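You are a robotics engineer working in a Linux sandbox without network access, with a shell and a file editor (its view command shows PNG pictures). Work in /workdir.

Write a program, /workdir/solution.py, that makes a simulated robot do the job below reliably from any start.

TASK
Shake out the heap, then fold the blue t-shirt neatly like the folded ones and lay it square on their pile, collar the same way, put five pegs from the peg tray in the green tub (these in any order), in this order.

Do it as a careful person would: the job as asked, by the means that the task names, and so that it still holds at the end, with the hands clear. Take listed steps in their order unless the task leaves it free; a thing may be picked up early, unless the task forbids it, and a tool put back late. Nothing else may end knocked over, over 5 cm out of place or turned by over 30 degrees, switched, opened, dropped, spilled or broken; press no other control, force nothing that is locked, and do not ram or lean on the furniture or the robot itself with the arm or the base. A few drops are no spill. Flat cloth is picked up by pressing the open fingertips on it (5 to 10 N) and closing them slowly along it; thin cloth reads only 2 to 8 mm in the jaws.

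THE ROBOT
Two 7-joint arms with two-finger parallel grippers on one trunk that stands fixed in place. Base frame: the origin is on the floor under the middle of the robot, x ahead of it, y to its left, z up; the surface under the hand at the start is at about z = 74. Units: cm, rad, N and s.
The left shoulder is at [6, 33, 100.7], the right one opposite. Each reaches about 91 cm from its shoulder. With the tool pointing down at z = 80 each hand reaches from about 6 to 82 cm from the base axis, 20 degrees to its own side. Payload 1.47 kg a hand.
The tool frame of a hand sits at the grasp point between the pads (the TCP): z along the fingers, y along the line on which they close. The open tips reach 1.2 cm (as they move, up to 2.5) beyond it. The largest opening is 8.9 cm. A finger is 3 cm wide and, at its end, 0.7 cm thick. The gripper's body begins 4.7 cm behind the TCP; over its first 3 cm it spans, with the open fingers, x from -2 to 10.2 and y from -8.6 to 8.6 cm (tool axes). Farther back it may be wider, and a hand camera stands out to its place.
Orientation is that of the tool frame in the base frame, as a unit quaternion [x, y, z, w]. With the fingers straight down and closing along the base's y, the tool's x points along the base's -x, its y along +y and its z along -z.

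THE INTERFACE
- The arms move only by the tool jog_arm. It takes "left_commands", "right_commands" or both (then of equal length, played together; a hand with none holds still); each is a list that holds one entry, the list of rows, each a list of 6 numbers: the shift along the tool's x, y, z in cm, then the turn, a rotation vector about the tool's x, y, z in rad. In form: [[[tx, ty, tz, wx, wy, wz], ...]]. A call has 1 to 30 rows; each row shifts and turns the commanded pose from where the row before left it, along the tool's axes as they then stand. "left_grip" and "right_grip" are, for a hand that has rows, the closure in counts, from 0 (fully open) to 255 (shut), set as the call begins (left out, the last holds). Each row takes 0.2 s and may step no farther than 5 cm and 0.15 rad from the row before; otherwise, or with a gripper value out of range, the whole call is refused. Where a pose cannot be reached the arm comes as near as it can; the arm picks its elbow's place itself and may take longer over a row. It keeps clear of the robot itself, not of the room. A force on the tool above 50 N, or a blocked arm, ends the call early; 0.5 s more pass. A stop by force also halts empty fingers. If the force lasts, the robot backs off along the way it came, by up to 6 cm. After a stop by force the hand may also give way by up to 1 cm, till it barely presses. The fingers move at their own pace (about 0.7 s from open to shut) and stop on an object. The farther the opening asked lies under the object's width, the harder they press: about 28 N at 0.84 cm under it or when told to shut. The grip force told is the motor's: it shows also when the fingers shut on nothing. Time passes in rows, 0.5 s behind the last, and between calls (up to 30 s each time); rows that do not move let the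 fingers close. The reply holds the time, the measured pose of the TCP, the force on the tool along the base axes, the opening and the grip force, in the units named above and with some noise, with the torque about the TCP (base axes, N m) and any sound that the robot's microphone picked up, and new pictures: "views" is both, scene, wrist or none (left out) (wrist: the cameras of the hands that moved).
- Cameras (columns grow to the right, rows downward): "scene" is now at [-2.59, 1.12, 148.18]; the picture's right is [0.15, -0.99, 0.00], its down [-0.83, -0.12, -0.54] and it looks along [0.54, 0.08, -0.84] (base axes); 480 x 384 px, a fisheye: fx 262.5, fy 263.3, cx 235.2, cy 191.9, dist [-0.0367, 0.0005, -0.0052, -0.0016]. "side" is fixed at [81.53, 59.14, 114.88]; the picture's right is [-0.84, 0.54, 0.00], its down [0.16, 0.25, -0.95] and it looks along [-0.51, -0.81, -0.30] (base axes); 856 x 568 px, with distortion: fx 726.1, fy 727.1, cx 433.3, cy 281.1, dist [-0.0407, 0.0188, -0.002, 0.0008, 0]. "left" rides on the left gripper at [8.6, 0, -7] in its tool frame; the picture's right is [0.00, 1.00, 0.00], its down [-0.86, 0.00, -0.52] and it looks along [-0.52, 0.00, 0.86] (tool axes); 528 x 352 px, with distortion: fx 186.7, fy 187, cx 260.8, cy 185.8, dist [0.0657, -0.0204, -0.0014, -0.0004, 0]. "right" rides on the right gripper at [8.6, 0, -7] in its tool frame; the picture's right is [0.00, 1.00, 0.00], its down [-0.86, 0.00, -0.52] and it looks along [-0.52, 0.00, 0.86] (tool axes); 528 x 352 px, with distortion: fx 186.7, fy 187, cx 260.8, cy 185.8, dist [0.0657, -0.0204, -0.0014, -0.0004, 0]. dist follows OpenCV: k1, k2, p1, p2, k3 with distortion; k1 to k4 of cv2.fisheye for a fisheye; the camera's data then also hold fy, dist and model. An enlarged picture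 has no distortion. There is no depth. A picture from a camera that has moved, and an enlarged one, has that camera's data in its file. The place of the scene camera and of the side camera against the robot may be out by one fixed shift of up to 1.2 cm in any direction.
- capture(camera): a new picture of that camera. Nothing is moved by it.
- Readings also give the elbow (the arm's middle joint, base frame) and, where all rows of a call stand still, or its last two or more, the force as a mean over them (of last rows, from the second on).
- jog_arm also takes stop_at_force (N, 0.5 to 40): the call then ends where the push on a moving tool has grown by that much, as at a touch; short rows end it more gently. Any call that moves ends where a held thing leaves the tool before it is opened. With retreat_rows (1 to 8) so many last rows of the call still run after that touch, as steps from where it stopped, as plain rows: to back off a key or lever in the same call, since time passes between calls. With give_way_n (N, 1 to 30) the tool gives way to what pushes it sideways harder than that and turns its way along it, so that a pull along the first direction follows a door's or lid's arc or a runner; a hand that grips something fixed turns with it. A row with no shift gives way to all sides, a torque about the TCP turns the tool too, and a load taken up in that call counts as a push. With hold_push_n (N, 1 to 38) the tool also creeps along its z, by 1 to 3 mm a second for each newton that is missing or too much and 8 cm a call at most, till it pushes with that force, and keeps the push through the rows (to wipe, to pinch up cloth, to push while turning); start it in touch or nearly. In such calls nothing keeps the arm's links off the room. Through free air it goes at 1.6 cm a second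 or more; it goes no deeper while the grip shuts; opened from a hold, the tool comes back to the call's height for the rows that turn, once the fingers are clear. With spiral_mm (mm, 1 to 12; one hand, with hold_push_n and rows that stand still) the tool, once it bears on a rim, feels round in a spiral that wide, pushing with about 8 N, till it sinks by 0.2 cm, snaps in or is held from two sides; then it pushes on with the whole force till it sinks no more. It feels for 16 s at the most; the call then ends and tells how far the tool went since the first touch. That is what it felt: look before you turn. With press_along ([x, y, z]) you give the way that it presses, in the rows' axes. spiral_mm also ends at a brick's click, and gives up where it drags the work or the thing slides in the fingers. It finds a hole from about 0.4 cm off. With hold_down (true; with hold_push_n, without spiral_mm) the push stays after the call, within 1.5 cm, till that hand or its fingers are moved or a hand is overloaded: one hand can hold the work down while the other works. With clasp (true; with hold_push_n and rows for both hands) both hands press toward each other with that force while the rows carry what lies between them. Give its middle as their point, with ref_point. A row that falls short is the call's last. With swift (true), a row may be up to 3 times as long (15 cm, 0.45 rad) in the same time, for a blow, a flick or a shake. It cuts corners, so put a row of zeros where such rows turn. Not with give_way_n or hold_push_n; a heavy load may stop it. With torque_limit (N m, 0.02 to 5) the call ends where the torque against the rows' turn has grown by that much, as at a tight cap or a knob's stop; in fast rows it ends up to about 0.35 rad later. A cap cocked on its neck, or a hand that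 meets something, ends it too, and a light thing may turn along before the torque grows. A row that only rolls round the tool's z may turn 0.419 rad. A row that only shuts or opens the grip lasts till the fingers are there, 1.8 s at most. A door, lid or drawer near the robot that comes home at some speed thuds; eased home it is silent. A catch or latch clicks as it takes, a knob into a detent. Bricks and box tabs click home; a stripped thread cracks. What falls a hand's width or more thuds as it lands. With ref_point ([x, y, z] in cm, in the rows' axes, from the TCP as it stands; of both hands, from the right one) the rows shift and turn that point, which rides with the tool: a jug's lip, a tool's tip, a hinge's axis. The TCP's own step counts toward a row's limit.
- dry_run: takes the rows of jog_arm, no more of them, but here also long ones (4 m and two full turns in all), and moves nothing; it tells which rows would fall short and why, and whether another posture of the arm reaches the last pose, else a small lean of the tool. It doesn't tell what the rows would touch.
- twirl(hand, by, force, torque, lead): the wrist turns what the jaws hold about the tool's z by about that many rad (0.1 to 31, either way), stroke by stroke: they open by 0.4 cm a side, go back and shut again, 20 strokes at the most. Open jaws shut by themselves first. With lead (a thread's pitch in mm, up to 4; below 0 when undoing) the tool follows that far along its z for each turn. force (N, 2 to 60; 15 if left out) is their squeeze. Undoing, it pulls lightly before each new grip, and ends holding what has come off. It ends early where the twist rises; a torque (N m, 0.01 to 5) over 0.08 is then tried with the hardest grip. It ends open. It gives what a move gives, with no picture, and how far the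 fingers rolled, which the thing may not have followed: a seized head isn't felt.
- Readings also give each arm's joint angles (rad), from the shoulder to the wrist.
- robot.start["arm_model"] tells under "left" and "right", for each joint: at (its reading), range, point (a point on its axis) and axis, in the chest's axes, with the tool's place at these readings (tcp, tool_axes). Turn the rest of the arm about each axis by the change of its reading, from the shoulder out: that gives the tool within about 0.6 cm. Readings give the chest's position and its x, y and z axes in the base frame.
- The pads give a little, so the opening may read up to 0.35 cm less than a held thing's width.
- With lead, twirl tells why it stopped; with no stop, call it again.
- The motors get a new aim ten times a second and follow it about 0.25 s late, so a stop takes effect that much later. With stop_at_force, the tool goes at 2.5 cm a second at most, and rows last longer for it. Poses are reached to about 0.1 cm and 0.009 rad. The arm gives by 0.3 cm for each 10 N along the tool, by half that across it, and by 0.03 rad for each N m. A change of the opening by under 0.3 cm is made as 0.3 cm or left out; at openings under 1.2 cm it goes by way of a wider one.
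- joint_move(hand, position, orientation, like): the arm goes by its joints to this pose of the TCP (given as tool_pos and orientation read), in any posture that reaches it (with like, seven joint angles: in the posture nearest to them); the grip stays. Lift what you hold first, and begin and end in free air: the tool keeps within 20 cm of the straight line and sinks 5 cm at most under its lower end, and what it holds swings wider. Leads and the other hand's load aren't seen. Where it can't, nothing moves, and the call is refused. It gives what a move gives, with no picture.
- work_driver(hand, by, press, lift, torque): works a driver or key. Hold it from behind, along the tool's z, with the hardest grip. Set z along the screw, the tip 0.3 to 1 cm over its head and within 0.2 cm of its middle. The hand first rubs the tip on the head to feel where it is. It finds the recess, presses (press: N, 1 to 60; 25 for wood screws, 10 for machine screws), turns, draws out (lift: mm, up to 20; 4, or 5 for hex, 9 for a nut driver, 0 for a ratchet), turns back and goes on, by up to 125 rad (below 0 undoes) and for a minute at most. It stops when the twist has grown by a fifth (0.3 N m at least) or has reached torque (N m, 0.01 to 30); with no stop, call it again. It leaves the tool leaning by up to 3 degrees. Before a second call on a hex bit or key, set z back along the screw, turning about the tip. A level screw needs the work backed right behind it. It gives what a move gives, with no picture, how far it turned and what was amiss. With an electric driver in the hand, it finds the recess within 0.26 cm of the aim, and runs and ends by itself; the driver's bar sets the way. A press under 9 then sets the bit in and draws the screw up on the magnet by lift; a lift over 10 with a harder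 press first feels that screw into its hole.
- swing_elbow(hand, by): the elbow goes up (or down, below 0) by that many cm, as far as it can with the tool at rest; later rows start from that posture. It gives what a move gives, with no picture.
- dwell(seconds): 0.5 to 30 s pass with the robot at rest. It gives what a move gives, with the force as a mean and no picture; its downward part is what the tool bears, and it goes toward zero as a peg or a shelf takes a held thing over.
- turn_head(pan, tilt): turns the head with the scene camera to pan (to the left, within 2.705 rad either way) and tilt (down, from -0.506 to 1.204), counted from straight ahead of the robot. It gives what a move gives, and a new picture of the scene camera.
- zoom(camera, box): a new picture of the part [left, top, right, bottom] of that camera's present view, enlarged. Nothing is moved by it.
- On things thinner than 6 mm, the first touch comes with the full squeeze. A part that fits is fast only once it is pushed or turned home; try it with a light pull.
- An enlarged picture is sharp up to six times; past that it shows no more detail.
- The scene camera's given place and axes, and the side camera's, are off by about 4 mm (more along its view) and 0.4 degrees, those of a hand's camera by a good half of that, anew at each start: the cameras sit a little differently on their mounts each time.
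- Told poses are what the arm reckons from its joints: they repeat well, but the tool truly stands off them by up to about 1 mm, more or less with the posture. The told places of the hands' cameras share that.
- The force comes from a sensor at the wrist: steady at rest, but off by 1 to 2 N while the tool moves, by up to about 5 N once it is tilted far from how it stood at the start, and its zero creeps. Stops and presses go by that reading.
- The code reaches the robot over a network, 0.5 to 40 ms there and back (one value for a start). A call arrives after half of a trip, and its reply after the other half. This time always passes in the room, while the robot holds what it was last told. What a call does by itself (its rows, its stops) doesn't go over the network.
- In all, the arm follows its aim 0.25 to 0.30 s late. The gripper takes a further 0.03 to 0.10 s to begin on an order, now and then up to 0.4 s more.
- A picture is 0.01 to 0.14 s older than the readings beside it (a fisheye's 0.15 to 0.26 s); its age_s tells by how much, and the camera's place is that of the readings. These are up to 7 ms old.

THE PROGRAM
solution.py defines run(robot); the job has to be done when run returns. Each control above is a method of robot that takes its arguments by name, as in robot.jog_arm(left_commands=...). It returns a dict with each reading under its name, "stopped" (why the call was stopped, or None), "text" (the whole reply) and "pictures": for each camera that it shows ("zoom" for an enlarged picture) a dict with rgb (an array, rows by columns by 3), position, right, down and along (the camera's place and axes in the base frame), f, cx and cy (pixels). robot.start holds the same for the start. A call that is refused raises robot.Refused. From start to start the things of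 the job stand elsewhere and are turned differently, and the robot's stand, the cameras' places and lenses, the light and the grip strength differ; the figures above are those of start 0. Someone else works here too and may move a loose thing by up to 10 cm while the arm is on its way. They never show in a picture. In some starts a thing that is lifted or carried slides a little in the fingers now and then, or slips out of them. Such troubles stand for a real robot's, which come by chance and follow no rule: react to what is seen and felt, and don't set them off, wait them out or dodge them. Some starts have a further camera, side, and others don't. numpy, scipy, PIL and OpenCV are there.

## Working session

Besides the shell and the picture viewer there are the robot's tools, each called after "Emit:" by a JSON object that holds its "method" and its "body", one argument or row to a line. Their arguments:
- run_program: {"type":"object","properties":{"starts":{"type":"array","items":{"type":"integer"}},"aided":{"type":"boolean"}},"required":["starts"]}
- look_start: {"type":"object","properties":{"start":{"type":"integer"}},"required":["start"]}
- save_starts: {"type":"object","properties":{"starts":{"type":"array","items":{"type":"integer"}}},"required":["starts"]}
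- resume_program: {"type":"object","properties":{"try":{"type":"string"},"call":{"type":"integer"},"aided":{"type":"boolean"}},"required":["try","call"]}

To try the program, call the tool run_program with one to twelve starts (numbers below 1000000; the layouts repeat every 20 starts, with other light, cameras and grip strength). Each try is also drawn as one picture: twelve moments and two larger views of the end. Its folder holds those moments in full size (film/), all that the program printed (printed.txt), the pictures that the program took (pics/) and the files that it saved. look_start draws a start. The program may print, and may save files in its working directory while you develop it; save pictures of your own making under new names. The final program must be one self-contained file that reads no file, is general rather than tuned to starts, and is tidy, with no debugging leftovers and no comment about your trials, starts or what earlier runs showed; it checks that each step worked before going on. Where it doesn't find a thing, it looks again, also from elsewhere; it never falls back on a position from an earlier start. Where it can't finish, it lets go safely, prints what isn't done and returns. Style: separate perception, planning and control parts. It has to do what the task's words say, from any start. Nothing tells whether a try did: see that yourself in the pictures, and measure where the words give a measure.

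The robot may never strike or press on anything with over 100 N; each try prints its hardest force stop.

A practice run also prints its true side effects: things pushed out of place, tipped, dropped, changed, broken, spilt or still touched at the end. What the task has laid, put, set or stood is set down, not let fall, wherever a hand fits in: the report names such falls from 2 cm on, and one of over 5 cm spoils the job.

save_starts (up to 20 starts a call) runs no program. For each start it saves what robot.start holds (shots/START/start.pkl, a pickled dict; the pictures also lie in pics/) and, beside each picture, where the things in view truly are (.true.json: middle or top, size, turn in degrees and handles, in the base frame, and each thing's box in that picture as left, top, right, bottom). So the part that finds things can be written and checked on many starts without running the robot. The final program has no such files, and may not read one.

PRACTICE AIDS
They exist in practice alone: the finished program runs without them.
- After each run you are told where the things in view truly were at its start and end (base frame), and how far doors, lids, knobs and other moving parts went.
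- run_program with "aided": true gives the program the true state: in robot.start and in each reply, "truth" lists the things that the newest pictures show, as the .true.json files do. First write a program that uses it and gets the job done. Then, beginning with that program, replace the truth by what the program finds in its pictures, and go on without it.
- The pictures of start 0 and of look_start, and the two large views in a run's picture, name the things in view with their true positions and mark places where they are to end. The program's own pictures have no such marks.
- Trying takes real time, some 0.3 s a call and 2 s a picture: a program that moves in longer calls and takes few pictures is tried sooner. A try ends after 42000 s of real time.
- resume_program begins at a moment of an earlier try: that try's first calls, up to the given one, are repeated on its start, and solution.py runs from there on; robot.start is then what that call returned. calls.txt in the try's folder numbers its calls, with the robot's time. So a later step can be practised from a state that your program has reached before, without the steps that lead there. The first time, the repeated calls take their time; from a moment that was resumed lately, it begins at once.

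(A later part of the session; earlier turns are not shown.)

```bash
cd /workdir; cat dev/src/c_see.py
```

```text
WHOLE_TABLE = (20, 105, -72, 88)
TRAY_RIM, TUB_RIM, PEG_LEVEL = TABLE + 1.2, TABLE + 6, TABLE + 1.8

HALF_WIDTH = 23.3


class Room:
    """What stands on the table."""

    def __init__(self, edge, pile, top, tray, peg_tray, tub):
        self.edge, self.pile, self.top, self.tray, self.peg_tray, self.tub = edge, pile, top, tray, peg_tray, tub

    def clearance(self, points):
        """How far these points are from the trays, the tub and the table's edge."""
        gaps = [box.gap(points) for box in (self.tray, self.peg_tray, self.tub)]
        return np.min(gaps + [points[..., 0] - self.edge], 0)

    def free_strip(self):
        """From which y to which the table is free."""
        return max(box.corners()[:, 1].max() for box in (self.peg_tray, self.tub)), self.tray.corners()[:, 1].min()


def find_table_edge(picture, y):
    """The x at which the bright table top ends toward the robot."""
    plan = Plan(picture, TABLE, (10, 40, y - 20, y + 20))
    light = np.log(plan.rgb.mean(2) + 10)
    rise = gaussian_filter1d(np.median(np.gradient(light, axis=0), axis=1), 1.5)
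    peak = (rise >= np.roll(rise, 1)) & (rise >= np.roll(rise, -1)) & (rise > 0.35 * rise.max())
    return float(plan.x[peak, 0].max())


def find_pile(picture, top, box=WHOLE_TABLE):
    """The rectangle of the largest blue thing that fills one, with its outline."""
    plan = Plan(picture, top, box, 0.25)
    for patch in plan.patches(blue_mask(plan.rgb), 500):
        outline = plan.outline(patch)
        pile = Box.around(outline)
        if cv2.contourArea(outline.astype(np.float32)) > 0.78 * pile.size.prod():
            pile.outline = outline
            return pile
    return None


def find_tub(picture, box=WHOLE_TABLE):
    """The green tub's rim, with u across its narrow way."""
    plan = Plan(picture, TUB_RIM, box, 0.25)
    for patch in plan.patches(green_mask(plan.rgb), 60):
        tub = Box.around(plan.points(patch))
        if tub.size[0] > tub.size[1]:
            tub = Box(tub.origin, wrap(tub.yaw + np.pi / 2, np.pi), tub.size[::-1])
        if tub.size[1] < 26:
            return tub
    return None


def find_pegs(picture, box=WHOLE_TABLE, cell=0.2):
    """The orange pegs, with u along each."""
    plan = Plan(picture, PEG_LEVEL, box, cell)
    mask = cv2.morphologyEx(orange_mask(plan.rgb).astype(np.uint8), cv2.MORPH_CLOSE, np.ones((3, 3), np.uint8))
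    pegs = []
    for patch in plan.patches(mask, 3):
        points = plan.points(patch)
        along = np.linalg.svd(points - points.mean(0), full_matrices=False)[2][0]
        peg = Box.aligned(points, wrap(bearing(along), np.pi))
        if 4.5 < peg.size[0] < 11 and peg.size[1] < 5:
            pegs.append(peg)
    return pegs


def fit_tray(picture, guess, reach, turns, ends=True):
    """A cream tray near a guess, by the step in yellowness at its rim. Without ends only its sides are fitted."""
    plan = Plan(picture, TRAY_RIM, window(guess.origin, norm(guess.size) / 2 + reach + 1))
    yellow = tint(plan.rgb, 1, 2)
    yellow = np.where(blue_mask(plan.rgb) | orange_mask(plan.rgb) | green_mask(plan.rgb), np.nan, yellow)
    shifts, along = np.arange(-reach, reach, 0.1)[:, None], np.linspace(-0.35, 0.35, 40)[None]
    best = -np.inf, guess
    for yaw in guess.yaw + np.arange(-turns, turns + 0.001, 0.01):
        frame, total, limits = Frame(guess.origin, yaw), 0, np.outer(guess.size / 2, [-1, 1])
        for axis, end in np.ndindex(2, 2):
            if axis == 0 and not ends:
                continue
            out = (guess.size[axis] / 2 + shifts) * (2 * end - 1)
            line = np.broadcast_arrays(out, along * guess.size[1 - axis])
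            rows = plan.values(yellow, frame.at(*(line[::-1] if axis else line)))
            step = np.nan_to_num(np.clip(rows[:-6] - rows[6:], -0.06, 0.06)).mean(1)
            total += step.max()
            limits[axis, end] = out[np.argmax(gaussian_filter1d(step, 2)) + 3, 0]
        if total > best[0]:
            best = total, Box(frame.at(*limits.mean(1)), yaw, np.ptp(limits, axis=1))
    return best[1]


def find_linen_tray(picture, pile):
    return fit_tray(picture, Box(pile.origin, pile.yaw, pile.size + [2, 5.5]), 2.5, 0.05, ends=False)


def find_peg_tray(picture, pegs):
    row = Box.around(np.vstack([peg.corners() for peg in pegs]))
    return fit_tray(picture, Box(row.origin, row.yaw, row.size + [6, 3]), 2.5, 0.12)


def outline_shift(picture, seen, true):
    """How far a thing's outline is seen off its true place, by the edges that face away from the camera."""
    outward = normals(true, 3)
    away = np.sum(outward * (true - picture.place[:2]), axis=1) > 0.15 * distances(true, picture.place[:2])
    true, outward, tree, shift = true[away], outward[away], cKDTree(seen), np.zeros(2)
    for tolerance in (4, 3, 2, 1, 0.7, 0.5):
        misfit = np.sum((seen[tree.query(true + shift)[1]] - true - shift) * outward, axis=1)
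        near = np.abs(misfit) < tolerance
        shift += np.linalg.lstsq(outward[near], misfit[near], rcond=None)[0]
    return shift


def find_mount_error(picture, seen, true):
    """The least shift and turn of the head camera that bring places seen with it onto their true ones."""
    pixels = picture.project(seen)

    def misfit(error):
        off = Picture(picture.data, error).project(true) - pixels
        return np.r_[off.ravel() / 0.5, error[:3] / 0.8, error[3:] / 0.005]

    return least_squares(misfit, np.zeros(6), x_scale=[1] * 3 + [0.01] * 3).x


class Cloth:
    """The outline of the loose shirt, without the stretches where an arm or the pile hides it."""

    def __init__(self, picture, room, rods, z=TABLE + 0.6):
        plan = Plan(picture, z, (room.edge - 12, 105, -50, 80), 0.25)
        corners = room.pile.corners()
        pile = np.vstack([picture.cast(at_height(corners, level), z) for level in (TABLE, room.top)])
        parts = plan.patches(blue_mask(plan.rgb) & ~plan.cover(pile, 0.9), 20)
        outlines = [plan.outline(part) for part in parts if plan.points(part)[:, 0].max() > room.edge + 3]
        if not outlines:
            raise Trouble("the shirt is not in sight")
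        self.all, self.all_outward = np.vstack(outlines), np.vstack([normals(outline, 4) for outline in outlines])
        cut = plan.cover(pile, 1.6) | (cv2.erode(plan.rgb.max(2), np.ones((7, 7))) == 0)
        self.sure = ~picture.hidden(at_height(self.all, z), rods) & (plan.values(np.float32(cut), self.all) < 0.5)
        if self.sure.sum() < 20:
            raise Trouble("the shirt is hidden")
        self.points, self.outward = self.all[self.sure], self.all_outward[self.sure]
        self.sharp_bend, self.bend, self.broad_bend = (
            np.hstack([bends(outline, span) for outline in outlines])[self.sure] for span in (3, 6, 34))
        self.middle = plan.points(parts[0]).mean(0)

    def tip(self, direction, near=None, within=5.0):
        """The point that stands out farthest in a direction, or None."""
        points = self.points if near is None else self.points[distances(self.points, near) < within]
        return points[np.argmax(points @ direction)] if len(points) else None

    def pointing(self, tip):
        """The direction in which the cloth points at a tip."""
        return unit(tip - self.all[distances(self.all, tip) < 4].mean(0))

    def reach(self, frame, axis, sign, at, band=1.0):
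        """How far the cloth reaches along one axis of a frame, at a place on the other; nan where it isn't seen."""
        local = frame.local(self.points)
        found = sign * local[np.abs(local[:, 1 - axis] - at) < band, axis]
        return float(found.max()) if len(found) else np.nan


def find_hem(cloth, tips):
    """The hem's corners, by hand, if the shirt lies before the holding hands with a long, straight end. Else None."""
    held = np.mean(list(tips.values()), 0)[0]
    free = cloth.points[cloth.points[:, 0] < held - 12]
    if not len(free):
        return None
    corners = {hand: free[np.argmax(free @ [-1, 0.9 * side])] for hand, side in SIDE.items()}
    across = corners["left"] - corners["right"]
    width, depth = norm(across), held - max(corner[0] for corner in corners.values())
    if not 34 < width < 51 or depth < 25 or abs(bearing(across) - QUARTER) > 0.28:
        return None
    end = Frame(corners["right"], bearing(leftward(across)))
    bulge = [cloth.reach(end, 0, 1, -v) for v in np.linspace(2, width - 2, 15)]
    return corners if -1.5 < np.nanmin(bulge) and np.nanmax(bulge) < 4.8 else None


def find_collar(cloth, frame, within):
    """The point midway between the neck's two corners, near a frame's origin. Else None."""
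    sharp = (cloth.sharp_bend > 0.5) & (distances(cloth.points, frame.origin) < within + 8)
    corners = list(zip(cloth.points[sharp], cloth.sharp_bend[sharp]))
    best = 0, None
    for (left, one), (right, other) in permutations(corners, 2):
        neck = Frame((left + right) / 2, bearing(left - right) - QUARTER)
        if 12 < norm(left - right) < 16 and abs(wrap(neck.yaw - frame.yaw)) < 0.35 \
                and norm(neck.origin - frame.origin) < within and one + other > best[0] \
                and all(-3.5 < cloth.reach(neck, 0, -1, v) < 0.3 for v in (-2.5, 2.5)):
            best = one + other, neck.origin
    return best[1]


def find_body(cloth, lane):
    """The frame of a shirt whose upper part lies flat along a lane, by its neck and its sides. Else None."""
    collar = find_collar(cloth, lane, 11)
    log('   collar', collar)  #DEV
    if collar is None:
        return None
    frame = Frame(collar, lane.yaw)
    left, right = (cloth.reach(frame, 1, side, 35, 3) for side in (1, -1))
    left = left if left > 0 else 2 * HALF_WIDTH - right
    body = Frame(collar, bearing(frame.at(35, (left - right) / 2) - collar))
    folded_in = any(0 < cloth.reach(body, 1, side, 15, 6) < 24 for side in (1, -1))
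    log('   body', body, 'width', left + right, 'shoulders', [cloth.reach(body, 1, side, 15, 6) for side in (1, -1)])  #DEV
    return body if 43.5 < left + right < 51 and not folded_in and abs(body.yaw - lane.yaw) < 0.2 else None


def find_edge(cloth, frame, axis, sign, places):
    """A straight edge of the folded shirt: how far it lies along an axis at 0 on the other, and its slope. Else None."""
    reach = np.array([cloth.reach(frame, axis, sign, at, 0.5) for at in places])
    seen = reach > (25 if axis == 0 else 8)
    if seen.sum() < 6:
        return None
    slope, offset = theilslopes(reach[seen], places[seen], method="joint")[:2]
    return offset, slope


def find_folded(cloth, guess, across):
    """The frame of a shirt that is folded to its length, by its collar and by the given stretch of its far crease.

    What is hidden is taken from the guess.
    """
    collar = find_collar(cloth, guess, 5)
    frame = Frame(guess.origin if collar is None else collar, guess.yaw)
    crease = find_edge(cloth, frame, 0, 1, np.arange(*across))
    log('   located', collar, crease)  #DEV
    return Frame(frame.origin, frame.yaw - (np.clip(crease[1], -0.2, 0.2) if crease else 0))


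def track(cloth, guess, pattern, within):
    """The frame in which a part of the outline that was seen before fits the cloth now, or else the guess."""
    tree, pivot, frame = cKDTree(cloth.points), pattern.mean(0), guess
    for tolerance in np.geomspace(within, 0.7, 8):
        points, centre = frame.at(*pattern.T), frame.at(*pivot)
        gap, nearest = tree.query(points)
        outward, near = cloth.outward[nearest], gap < tolerance
        misfit = np.sum((cloth.points[nearest] - points) * outward, axis=1)[near]
        lever = np.sum((points - centre)[:, ::-1] * [-1, 1] * outward, axis=1)
        effect = np.column_stack([outward, lever / 15])[near]
        step = np.linalg.solve(effect.T @ effect + 2 * np.eye(3), effect.T @ misfit)
        turned = Frame(centre + step[:2], frame.yaw + step[2] / 15)
        frame = Frame(turned.at(*-pivot), turned.yaw)
    log('   track', frame, 'fit', int(near.sum()), 'of', len(gap), 'collar', find_collar(cloth, frame, 5))  #DEV
    return frame if near.sum() > 18 and norm(frame.origin - guess.origin) < 1.5 * within else guess


def find_packet(cloth, guess):
    """The rectangle of the folded shirt, with u from its collar to its crease. Else None."""
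    sides = [find_edge(cloth, guess, 1, side, np.arange(8.0, 32)) for side in (1, -1)]
    if not all(sides):
        return None
    (left, one), (right, other) = sides
    frame = Frame(guess.at(0, (left - right) / 2), guess.yaw + (one - other) / 2)
    crease = find_edge(cloth, frame, 0, 1, np.arange(-5.0, 5))
    if not crease:
        return None
    near = -np.nanmean([cloth.reach(frame, 0, -1, v, 3) for v in (-7, 7)])
    return Box(frame.at((near + crease[0]) / 2, 0), frame.yaw, (crease[0] - near, left + right + 20 * (one + other)))


def scoop_contrast(picture, collar):
    """How clearly the seam of a neck that is cut deep, as at a shirt's front, shows in this frame."""
    plan = Plan(picture, TABLE + 0.8, window(collar.at(6, 0), 17), 0.1)
    light = np.log(plan.rgb.mean(2).astype(np.float32) + 5)
    seams = np.clip(cv2.GaussianBlur(light, (0, 0), 4.5) - cv2.GaussianBlur(light, (0, 0), 1.2), -0.05, 0.05)
    depth, middle, bend, v = np.meshgrid(np.arange(5.5, 11, 0.1), np.arange(-2, 2.1, 0.5), np.arange(0.05, 0.13, 0.01),
                                         np.linspace(-6, 6, 40), indexing="ij")
    return float(plan.values(seams, collar.at(depth - bend * v ** 2, middle + v)).mean(-1).max())
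```

```bash
cd /workdir; cat dev/src/d_plan.py dev/src/e_ctl.py
```

```text
# ---------------------------------------------------------------- planning

TIP = 2.5          # how far the nearly shut fingertips reach beyond the TCP
STRETCH = 61.5     # the longest distance from shoulder to wrist that is used
REACH = 84.0       # how far from its shoulder a hand can pinch on the table
SHELF = (57, 124)  # the hand's axis stays in front of this x or under this z
DROP = 65.5        # how far the neck hangs below a pinch at the hem
HANG = TABLE + DROP + 4
DOWN = np.diag([1.0, -1.0, -1.0])
SHOULDER = {hand: vec(6, 33 * side, 100.7) for hand, side in SIDE.items()}


def aim(xy, z, yaw=0.0, lean=0.0, tilt=0.0):
    """A goal for a hand: its fingertips' place, the bearing of its camera, its least lean and its sideways tilt."""
    return vec(xy[0], xy[1], z, yaw, lean, tilt)


PARK = {"left": aim((42, 48), 102), "right": aim((42, -32), 102)}


def lean_needed(hand, tip):
    """The least lean away from the shoulder with which the fingertips reach a point, clear of the shelves."""
    offset = tip - SHOULDER[hand]
    lean = np.linspace(0, 2.2, 221)
    out = norm(offset[:2]) - (24.7 + TIP) * np.sin(lean) - 7.6 * np.cos(lean)
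    up = offset[2] + (24.7 + TIP) * np.cos(lean) - 7.6 * np.sin(lean)
    back = np.linspace(0, 30, 31)[:, None]
    x = tip[0] - back * np.sin(lean) * unit(offset[:2])[0]
    z = tip[2] + back * np.cos(lean)
    spare, headroom = STRETCH - np.hypot(out, up), np.maximum(SHELF[0] - x, SHELF[1] - z).min(0)
    return lean[np.argmax(100 * np.minimum(spare, 0) + np.minimum(headroom, 0))]


def tool_pose(hand, goal):
    """The TCP's position and axes for an aim."""
    tip, (yaw, lean, tilt) = goal[:3], goal[3:]
    outward = unit((tip - SHOULDER[hand])[:2])
    upright = turn([0, 0, yaw]) @ turn([tilt, 0, 0]) @ DOWN
    needed = lean_needed(hand, tip)
    if needed > 0:
        lean = max(lean, needed - min(np.arcsin(upright[:2, 2] @ outward), 0))
    axes = turn(lean * vec(outward[1], -outward[0], 0)) @ upright
    return tip - TIP * axes[:, 2], axes


def solve_arm(hand, model, chest, goal):
    """Joint angles for an aim, near the posture with the elbow up and the wrist unwound."""
    position, axes = tool_pose(hand, goal)
    towards = bearing(goal[:2] - SHOULDER[hand][:2])
    angles = vec(0, -0.2, 0, 1.8, 0, 1.5, SIDE[hand] * (goal[3] - towards))
    for _ in range(60):
        spin, shift, joints = np.eye(3), np.array(chest, float), []
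        for point, axis, change in zip(np.array(model["point"]), np.array(model["axis"]), angles - model["at"]):
            joints.append((spin @ point + shift, spin @ axis))
            own = turn(unit(axis) * change)
            shift, spin = shift + spin @ (point - own @ point), spin @ own
        tcp = spin @ model["tcp"] + shift
        error = np.r_[(position - tcp) / 30, rotvec(axes @ (spin @ np.transpose(model["tool_axes"])).T)]
        jacobian = np.array([np.r_[np.cross(axis, tcp - point) / 30, axis] for point, axis in joints]).T
        step = jacobian.T @ np.linalg.solve(jacobian @ jacobian.T + 0.003 * np.eye(6), error)
        angles = np.clip(angles + step * min(1, 0.3 / (np.abs(step).max() + 1e-9)), *np.transpose(model["range"]))
    return angles


def closure(opening):
    return int(np.interp(opening, [0, 4.0, 4.75, 5.4, 8.87], [245, 140, 120, 100, 0])) if opening else 255


def abreast(frame, u, half, z, angle=0.0):
    """Aims for both hands, to either side of a frame's axis and turned inward by an angle."""
    return {hand: aim(frame.at(u, side * half), z, frame.yaw - side * angle) for hand, side in SIDE.items()}


class Pinch:
    """Open fingertips set astride an edge of the cloth: level, with the outer one a little lower."""

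    def __init__(self, hand, point, outward, yaw=None, opening=4.7, lean=0.0, z=TABLE + 0.2):
        self.hand, self.point, self.outward, self.opening = hand, point, outward, opening
        self.radius = norm(point - SHOULDER[hand][:2])
        towards = bearing(point - SHOULDER[hand][:2])
        wanted = towards if yaw is None else yaw
        twist = wanted + wrap(bearing(outward) - QUARTER - wanted, np.pi) - towards
        self.lean = max(lean, lean_needed(hand, vec(*point, z)))
        free = max(np.arcsin(0.08 / max(self.lean, 0.08)), 0.15)
        half_turns = np.round(twist / np.pi) if self.lean < 0.3 else 0
        twist = np.clip(half_turns * np.pi + np.clip(wrap(twist, np.pi), -free, free), -2.85, 2.85)
        self.aim = aim(point, z, towards + twist, lean)
        for _ in range(3):
            closing = tool_pose(hand, self.aim)[1][:, 1]
            self.aim[5] += np.arcsin(closing[2]) + 0.07 * np.clip(2 * closing[:2] @ outward, -1, 1)

    def possible(self, room):
        fingers = Box(self.point, self.aim[3], (3, self.opening + 1.4))
        return self.radius <= REACH and room.clearance(resample(fingers.corners(), 1)).min() > 0.8


def pinch_near(hand, cloth, room, spot, outward, inset, within=5.0, **options):
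    """A pinch at a spot of the cloth's edge or else at the nearest one where the fingers have room, or None."""
    gaps = distances(cloth.points, spot)
    order = np.argsort(gaps)[:np.sum(gaps < within)]
    for point, normal in [(spot, outward)] + list(zip(cloth.points[order], cloth.outward[order])):
        pinch = Pinch(hand, point - inset * normal, normal, **options)
        if pinch.possible(room):
            return pinch
    return None


def pinch_tip(cloth, room, merits):
    """A pinch at a pointed part of the cloth. The merits tell by hand how welcome each point of the outline is."""
    hands = list(merits)
    merit = np.array([merits[hand] + 6 * cloth.bend + 17 * cloth.broad_bend for hand in hands])
    for which, i in zip(*np.unravel_index(np.argsort(-merit, axis=None)[:np.isfinite(merit).sum()], merit.shape)):
        outward = cloth.pointing(cloth.points[i])
        pinch = Pinch(hands[which], cloth.points[i] - 1.8 * outward, outward, opening=5.4)
        if pinch.possible(room):
            return pinch
    raise Trouble("no part of the shirt can be reached")


def pinch_farthest(hands, cloth, room, place):
    """A pinch at the tip that lies farthest from a place, by the nearest of these hands."""
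    return pinch_tip(cloth, room, {hand: 2 * distances(cloth.points, place) - 0.02 * distances(cloth.points, SHOULDER[hand][:2])
                                   for hand in hands})


def pinch_lowest(cloth, room, tips, takers):
    """A pinch at the tip that hung lowest, by the hand on its side; a hand that has just taken one rather stays."""
    x, y = cloth.points.T
    held, middle = np.mean(list(tips.values()), 0)
    middle += 4 * SIDE[takers[-1]] if takers else 0
    return pinch_tip(cloth, room, {hand: np.where((side * (y - middle) >= 0) & (x < held - 8),
                                                  -x - 6 * takers[-2:].count(hand) * (takers[-1:] == [hand]), -np.inf)
                                   for hand, side in SIDE.items()})


def pinch_hem(corners, cloth, room):
    """Pinches at both corners of a hem that points to the robot or to its right, or None."""
    across = unit(corners["left"] - corners["right"])
    outward = leftward(across)
    pinches = [pinch_near(hand, cloth, room, corners[hand], unit(outward + side * across), 1.3, 3.5,
                          yaw=bearing(-outward) - side * 1.5 * QUARTER) for hand, side in SIDE.items()]
    return pinches if all(pinches) else None


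def pinch_shoulder(hand, side, frame, cloth, room, **options):
    """A pinch as far out on the top edge of a sleeve as the fingers have room."""
    u, v = frame.local(cloth.points).T
    fit = (u > 8) & (u < 22) & (side * v > 15) & (cloth.outward @ frame.u < 0.1)
    for i in np.argsort(np.where(fit, 0.25 * u - side * v, np.inf))[:fit.sum()]:
        pinch = Pinch(hand, cloth.points[i] - 0.7 * cloth.outward[i], cloth.outward[i], **options)
        if pinch.possible(room):
            return pinch
    raise Trouble("a sleeve can't be reached")


def pinch_side(hand, side, frame, cloth, room, places, **options):
    """A pinch on a side edge, at the first of these u at which the fingers have room."""
    for u in places:
        v = side * (cloth.reach(frame, 1, side, u) - 0.9)
        if side * v > 8:
            pinch = Pinch(hand, frame.at(u, v), side * frame.v, **options)
            if pinch.possible(room):
                return pinch
    raise Trouble("an edge of the shirt can't be reached")


def plan_middle(room):
    """A frame at the table's edge, midway between the linen tray and the things to the right."""
    return Frame((room.edge, np.clip(np.mean(room.free_strip()), -5, 20)), 0)


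def plan_lane(room):
    """Where to lay the shirt out: its collar near, and with room for the fingers to its right."""
    u, v = np.transpose([(9, 26), (13, 29), (18, 29), (23, 28), (28, 27), (36, 27)])

    def cost(lane):
        right = min(box.gap(lane.at(u, -v)).min() for box in (room.peg_tray, room.tub))
        body, sleeve = (room.tray.gap(lane.at(u, reach)).min() for reach in (24.5, v))
        return np.maximum([4 - right, 1.5 - body, 2 - sleeve], 0) ** 2 @ [1, 1, 0.05] + 0.1 * abs(lane.origin[1] - 6)

    return min((Frame((max(room.edge + 4.5, 29), y), 0) for y in np.arange(-8, 24, 0.5)), key=cost)


def plan_slide(room, frame):
    """By how much the shirt has to go to the right, to be in reach and clear of the linen tray."""
    right, left = room.free_strip()
    return frame.at(15, 0)[1] - max(min(6, left - 36), right + 17)


def has_room(room, body):
    """Whether a shirt that lies there leaves the fingers room to fold it."""
    places = body.at(*np.transpose([(0, 0), (12, -27), (18, -28), (24, -27), (33, -24), (10, 23.5), (35, 23.5)]))
    return bool(np.all(room.clearance(places) > [0.7, 0.8, 0.8, 0.8, 3.2, 0, 0]))


class Flap:
    """A part of the shirt that both hands turn over a line, while the rest of the shirt keeps its outline.

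    The line and that outline are given in the shirt's frame. The line has its u toward the flap.
    """

    def __init__(self, shirt, line, span, short, rest=None):
        self.shirt, self.rest, self.line, self.span = shirt, rest, line, span
        self.places, self.attitudes, self.further = {}, {}, dict.fromkeys(SIDE, -short)

    @property
    def crease(self):
        return Frame(self.shirt.at(*self.line.origin), self.shirt.yaw + self.line.yaw)

    def hold(self, hand, point, yaw, lean=0.0):
        """Notes where and how a hand has the flap while that lies out flat."""
        self.places[hand], self.attitudes[hand] = self.crease.local(point), (yaw, lean)

    def slacken(self, by):
        """Brings the hands nearer to each other along the crease."""
        middle = np.mean(list(self.places.values()), 0)[1]
        for place in self.places.values():
            place[1] -= np.sign(place[1] - middle) * by / 2

    def aims(self, swing, height):
        """The hands at a swing from 1 (the flap out flat) to -1 (over), and at a share of the flap's width up.

        Each turns with its piece of cloth. A leaning hand, which passes under the other arm, keeps low and turns early.
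        """
        aims = {}
        for hand, (radius, v) in self.places.items():
            yaw, lean = self.attitudes[hand]
            point = self.crease.at(radius * swing + min(swing, 0) * self.further[hand], v)
            turned, rise = (max(2 * swing - 1, -1), min(radius, 16)) if lean else (swing, radius)
            twist = wrap(yaw - self.crease.yaw - QUARTER, np.pi)
            if abs(twist) > 1.1:
                twist = SIDE[hand] * (twist * SIDE[hand] % np.pi)
            yaw += (twist if turned > 0 else np.clip(twist, -0.95, 0.95)) * turned - twist
            lean *= np.clip((norm(point - SHOULDER[hand][:2]) - 36) / 22, 0, 1)
            aims[hand] = aim(point, TABLE + 0.9 + height * rise + 1.3 * (swing < 0), yaw, lean)
        return aims

    def overshoot(self, cloth):
        """How far the cloth still reaches beyond the crease on each hand's side."""
        along = np.arange(*self.span, 2.0)
        beyond = np.array([cloth.reach(self.crease, 0, 1, v) for v in along])
        seen = beyond > -8
        log('   beyond', beyond)  #DEV
        if seen.sum() < 3:
            raise Trouble("the crease is not in sight")
        ends = {hand: np.clip(place[1], *self.span) for hand, place in self.places.items()}
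        return {hand: np.average(beyond[seen], weights=np.exp(-(2.4 * (along[seen] - end) / np.ptp(along)) ** 2))
                for hand, end in ends.items()}


# ----------------------------------------------------------------- control

class Arms:
    """Moves the hands by aims for their fingertips, and takes pictures."""

    def __init__(self, robot):
        self.robot, self.state = robot, robot.start
        self.aims = {hand: aim(self.tip(hand), self.tip(hand)[2]) for hand in SIDE}
        self.holding = set()
        self.view, self.mount_error = None, np.zeros(6)
        self.calls = 0; self.reply = robot.start  #DEV

    def call(self, name, **arguments):
        reply = getattr(self.robot, name)(**arguments)
        self.calls += 1; self.reply = reply  #DEV
        if reply.get('stopped') and 'stop_at_force' not in arguments: log('   STOPPED', name, reply['stopped'])  #DEV
        if "left_tool_pos" in reply:
            self.state = reply
        return reply

    def note(self, tag):  #DEV
        r = self.state  #DEV
        log(f"[{self.calls} {r['clock']}s {time.time() - _T0:.0f}] {tag} L", self.tip('left'), r['left_opening'], vec(*r['left_force']), 'R', self.tip('right'), r['right_opening'], vec(*r['right_force']), 'j1j3', vec(*r['left_joint angles'])[[0, 2]], vec(*r['right_joint angles'])[[0, 2]])  #DEV
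        t = self.truth()  #DEV
        if t: log('      hem', t['own_corners'][:2], 'slv', t['own_corners'][2:], 'neck', t['neck'], 'open', t['lies_open'], 'top', t['top_z'])  #DEV
    def truth(self, name='blue t-shirt'):  #DEV
        return next((t for t in self.reply.get('truth', []) if t['name'] == name), None)  #DEV
    def pose(self, hand):
        return vec(*self.state[hand + "_tool_pos"]), Rotation.from_quat(self.state[hand + "_orientation"]).as_matrix()

    def tip(self, hand):
        position, axes = self.pose(hand)
        return position + TIP * axes[:, 2]

    def span(self):
        return norm(self.tip("left") - self.tip("right"))

    def opening(self, hand):
        return self.state[hand + "_opening"]

    def tension(self):
        """How hard the hands pull on each other, both together."""
        across = unit(self.tip("left") - self.tip("right"))
        return float((vec(*self.state["right_force"]) - vec(*self.state["left_force"])) @ across)

    def links(self):
        """Both arms as thick rods: their ends and their radius."""
        rods = []
        for hand in SIDE:
            position, axes = self.pose(hand)
            elbow, flange = vec(*self.state[hand + "_elbow"]), position - 24.7 * axes[:, 2]
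            wrist = flange - 7.6 * unit(np.cross(axes[:, 2], np.cross(flange - elbow, axes[:, 2])))
            rods += [(SHOULDER[hand], elbow, 8), (elbow, wrist, 8), (flange, position - 8 * axes[:, 2], 6),
                     (position - 8 * axes[:, 2], position + TIP * axes[:, 2], 3.5),
                     (position - 7 * axes[:, 2], position + axes @ vec(9, 0, -7), 3.5)]
        return rods

    def shifted(self, hand, xy=(0, 0), z=0.0):
        return self.aims[hand] + vec(*xy, z, 0, 0, 0)

    def lift(self, hands):
        """Raises these hands above all that stands on the table."""
        low = {hand: self.shifted(hand, z=TABLE + 14 - self.aims[hand][2]) for hand in hands
               if self.tip(hand)[2] < TABLE + 12}
        if low:
            self.move(low)

    def take_posture(self, goals):
        """Brings empty hands to their aims by the joints, which also sets the elbows up again."""
        self.lift(goals)
        waiting = sorted(goals, key=lambda hand: SIDE[hand] * (self.aims[hand][1] - goals[hand][1]))
        for hand in waiting * 2:
            if hand in waiting and self._joint_move(hand, goals[hand]):
                waiting.remove(hand)
        if waiting:
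            self.move({hand: goals[hand] for hand in waiting})

    def _joint_move(self, hand, goal):
        position, axes = tool_pose(hand, goal)
        like = solve_arm(hand, self.robot.start["arm_model"][hand], self.state["chest position"], goal)
        try:
            reply = self.call("joint_move", hand=hand, position=position.tolist(), like=like.tolist(),
                              orientation=Rotation.from_matrix(axes).as_quat().tolist())
        except self.robot.Refused as e:  #DEV
            log('   REFUSED', hand, goal, e); return False  #DEV
        except self.robot.Refused:
            return False
        if norm(self.tip(hand) - goal[:3]) > 2:
            self.aims[hand][:3] = self.tip(hand)
            raise Trouble("an arm was stopped on its way: " + str(reply["stopped"]))
        if np.abs(like - reply[hand + '_joint angles']).max() > 1: log('   POSTURE', hand, goal, like, reply[hand + '_joint angles'])  #DEV
        self.aims[hand] = goal.copy()
        return True

    def park(self, hands=SIDE):
        """Puts empty hands aside, out of the head's view of the table."""
        self.take_posture({hand: PARK[hand] for hand in hands if norm(self.tip(hand) - PARK[hand][:3]) > 1})

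    def _path(self, waypoints, hands, step, twist):
        """Row by row: the leg of the way, and for each moving hand its position, its axes and its aim."""
        now = {hand: np.r_[self.tip(hand), self.aims[hand][3:]] for hand in hands}
        slack = {hand: rotvec(self.pose(hand)[1] @ tool_pose(hand, now[hand])[1].T) for hand in hands}
        rows = [{hand: self.pose(hand) + (now[hand],) for hand in hands}]
        for leg, waypoint in enumerate(waypoints):
            goal = {hand: waypoint.get(hand, now[hand]) for hand in hands}
            count = max(1, int(np.ceil(max(norm((goal[hand] - now[hand])[:3]) for hand in hands) / step)),
                        int(max(abs(goal[hand][3] - now[hand][3]) for hand in hands) / 0.8))
            for share in np.arange(1, count + 1) / count:
                start, end = rows[-1], {}
                for hand in hands:
                    target = now[hand] + (goal[hand] - now[hand]) * share
                    axes = turn(slack[hand] * (1 - share)) @ tool_pose(hand, target)[1]
                    end[hand] = target[:3] - TIP * axes[:, 2], rotvec(start[hand][1].T @ axes), target
                parts = max(max(norm(end[hand][1]), norm(end[hand][0] - start[hand][0]) / 35) for hand in hands)
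                for part in np.linspace(0, 1, 1 + max(1, int(np.ceil(parts / twist))))[1:]:
                    rows.append({hand: (start[hand][0] + (end[hand][0] - start[hand][0]) * part,
                                        start[hand][1] @ turn(end[hand][1] * part), end[hand][2]) for hand in hands})
                    rows[-1]["leg"] = leg
            now, slack = goal, {hand: np.zeros(3) for hand in hands}
        return rows[1:]

    def move(self, *waypoints, step=4.5, jaws=None, **options):
        """Goes through the waypoints, each a dict of aims by hand. False where a touch that was asked for ends it."""
        hands = [hand for hand in SIDE if any(hand in waypoint for waypoint in waypoints)]
        for hand, opening in (jaws or {}).items():
            options[hand + "_grip"] = closure(opening)
        for _ in range(4):
            row = self._play(self._path(waypoints, hands, step, 0.4 if options.get("swift") else 0.135), hands, options)
            if row is None:
                return True
            if self.state["stopped"]:
                if "stop_at_force" in options:
                    return False
                if "blocked" not in self.state["stopped"]:
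                    raise Trouble("a hand was stopped on its way: " + self.state["stopped"])
            waypoints = waypoints[row["leg"]:]
            self._ease(hands)
        raise Trouble("a place was out of reach")

    def _ease(self, hands):
        """Draws arms that can't go on back a little, and raises elbows that have sunk."""
        self.call("jog_arm", **{hand + "_commands": [[[0, 0, -0.7, 0, 0, 0]] * 2] for hand in hands})
        for hand in hands:
            if abs(self.state[hand + "_joint angles"][2]) > 0.6:
                with suppress(self.robot.Refused):
                    self.call("swing_elbow", hand=hand, by=15)

    def _play(self, rows, hands, options):
        """Sends the rows. If they end early, gives the one at which that happened."""
        for first in range(0, len(rows), 30):
            batch, arguments = rows[first:first + 30], dict(options)
            for hand in hands:
                poses = [self.pose(hand)] + [row[hand][:2] for row in batch]
                steps = [np.r_[axes.T @ (there - here), rotvec(axes.T @ next_axes)]
                         for (here, axes), (there, next_axes) in zip(poses, poses[1:])]
                if first and len(steps) < 30 and not options.get("swift"):
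                    steps = [steps[0] / 2] * 2 + steps[1:]
                most = vec(14.9, 0.44) if options.get("swift") else vec(4.99, 0.149)
                steps = [step / max(1, norm(step[:3]) / most[0], norm(step[3:]) / most[1]) for step in steps]
                arguments[hand + "_commands"] = [[step.tolist() for step in steps]]
            stopped = self.call("jog_arm", **arguments)["stopped"]
            off = [max(norm(self.pose(hand)[0] - row[hand][0]) for hand in hands) for row in batch]
            ended = bool(stopped) or off[-1] > 1.5
            row = batch[np.argmin(off)] if ended else batch[-1]
            self.aims.update({hand: row[hand][2] for hand in hands})
            if ended:
                if not stopped: log('   SHORT', [(hand, batch[-1][hand][2], self.tip(hand), self.state[hand + '_joint angles']) for hand in hands], [l for l in self.state['text'].split('\n') if 'row' in l])  #DEV
                return row
        return None

    def nudge(self, shifts, rest=2, **options):
        """Shifts hands without turning them, by the rows given in base axes, and lets them come to rest."""
        for hand, rows in shifts.items():
            options[hand + "_commands"] = [[[*(self.pose(hand)[1].T @ row), 0, 0, 0] for row in rows] + [[0] * 6] * rest]
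        stopped = self.call("jog_arm", **options)["stopped"]
        for hand in shifts:
            self.aims[hand] = np.r_[self.tip(hand), self.aims[hand][3:]]
        if stopped:
            raise Trouble("a hand was stopped on its way: " + stopped)

    def still(self, hands, rows=1, jaws=None, **options):
        """Rows without motion, to work the jaws or to press."""
        for hand in hands:
            options[hand + "_commands"] = [[[0] * 6] * rows]
            if jaws is not None:
                options[hand + "_grip"] = closure(jaws)
        self.call("jog_arm", **options)

    def pinch(self, pinches, push=7):
        """Presses the fingertips on the cloth and shuts them along it; a hand that gets nothing tries further in."""
        log('   pinch', [(p.hand, p.aim[:2], np.degrees(p.aim[3]), p.lean, p.aim[5]) for p in pinches])  #DEV
        self.take_posture({pinch.hand: pinch.aim + vec(0, 0, 15, 0, 0, 0) for pinch in pinches})
        for attempt in range(3):
            near = {pinch.hand: pinch.aim + vec(*-0.8 * attempt * pinch.outward, 1.2 + 1.6 * np.sin(pinch.lean), 0, 0, 0)
                    for pinch in pinches}
            self.move({hand: goal + vec(0, 0, 4, 0, 0, 0) for hand, goal in near.items()}, near,
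                      jaws={pinch.hand: pinch.opening for pinch in pinches})
            down = unit(-sum(self.pose(hand)[1][2] for hand in near)).tolist()
            self.still(near, 6, hold_push_n=push, press_along=down)
            self.still(near, 6, jaws=0, hold_push_n=push, press_along=down)
            self.note('shut')  #DEV
            self.holding |= {hand for hand in near if self.opening(hand) > 0.1}
            pinches = [pinch for pinch in pinches if pinch.hand not in self.holding]
            if not pinches:
                return
            log('   MISS', [p.hand for p in pinches])  #DEV
            self.still([pinch.hand for pinch in pinches], jaws=2)
        raise Trouble("the fingers did not get hold of the cloth")

    def release(self, hands, away=None, opening=2.4):
        """Opens the jaws and slides them off the cloth."""
        hands = list(hands)
        self.still(hands, jaws=opening)
        self.holding -= set(hands)
        if away is not None:
            self.move({hand: self.shifted(hand, away[hand], 0.5) for hand in hands}, step=1.5)

    def tighten(self, enough, stride, widest=80):
        """Moves the hands apart until the cloth between them pulls that much harder."""
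        across = unit(self.tip("left") - self.tip("right"))
        self.still(SIDE, 3)
        slack, pull = self.tension(), 0.0
        while pull < enough and self.span() < widest:
            step = np.interp(pull, [0.2 * enough, 0.7 * enough], [stride, 1.2])
            self.nudge({hand: [side * across * step / 2] for hand, side in SIDE.items()})
            pull = self.tension() - slack
            log('   span', self.span(), 'pull', pull, 'slack', slack)  #DEV

    def shake(self, stroke, times):
        """Swings the holding hands to and fro, fast."""
        rows = [stroke, -stroke] * times
        self.nudge({hand: rows for hand in self.holding}, 3, swift=True)

    def look(self):
        self.view = Picture(self.call("turn_head", pan=0.15, tilt=0.8)["pictures"]["scene"])

    def capture(self, hand):
        return Picture(self.call("capture", camera=hand)["pictures"][hand])

    def zoom(self, points):
        """An enlarged picture from the head that holds these points of the table."""
        pixels, size = self.view.project(at_height(np.array(points, float), TABLE)), self.view.rgb.shape[1::-1]
        box = np.r_[np.clip(pixels.min(0), 0, size), np.clip(pixels.max(0), 0, size)]
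        reply = self.call("zoom", camera="scene", box=[int(side) for side in box])
        return Picture(reply["pictures"]["zoom"], self.mount_error)
```

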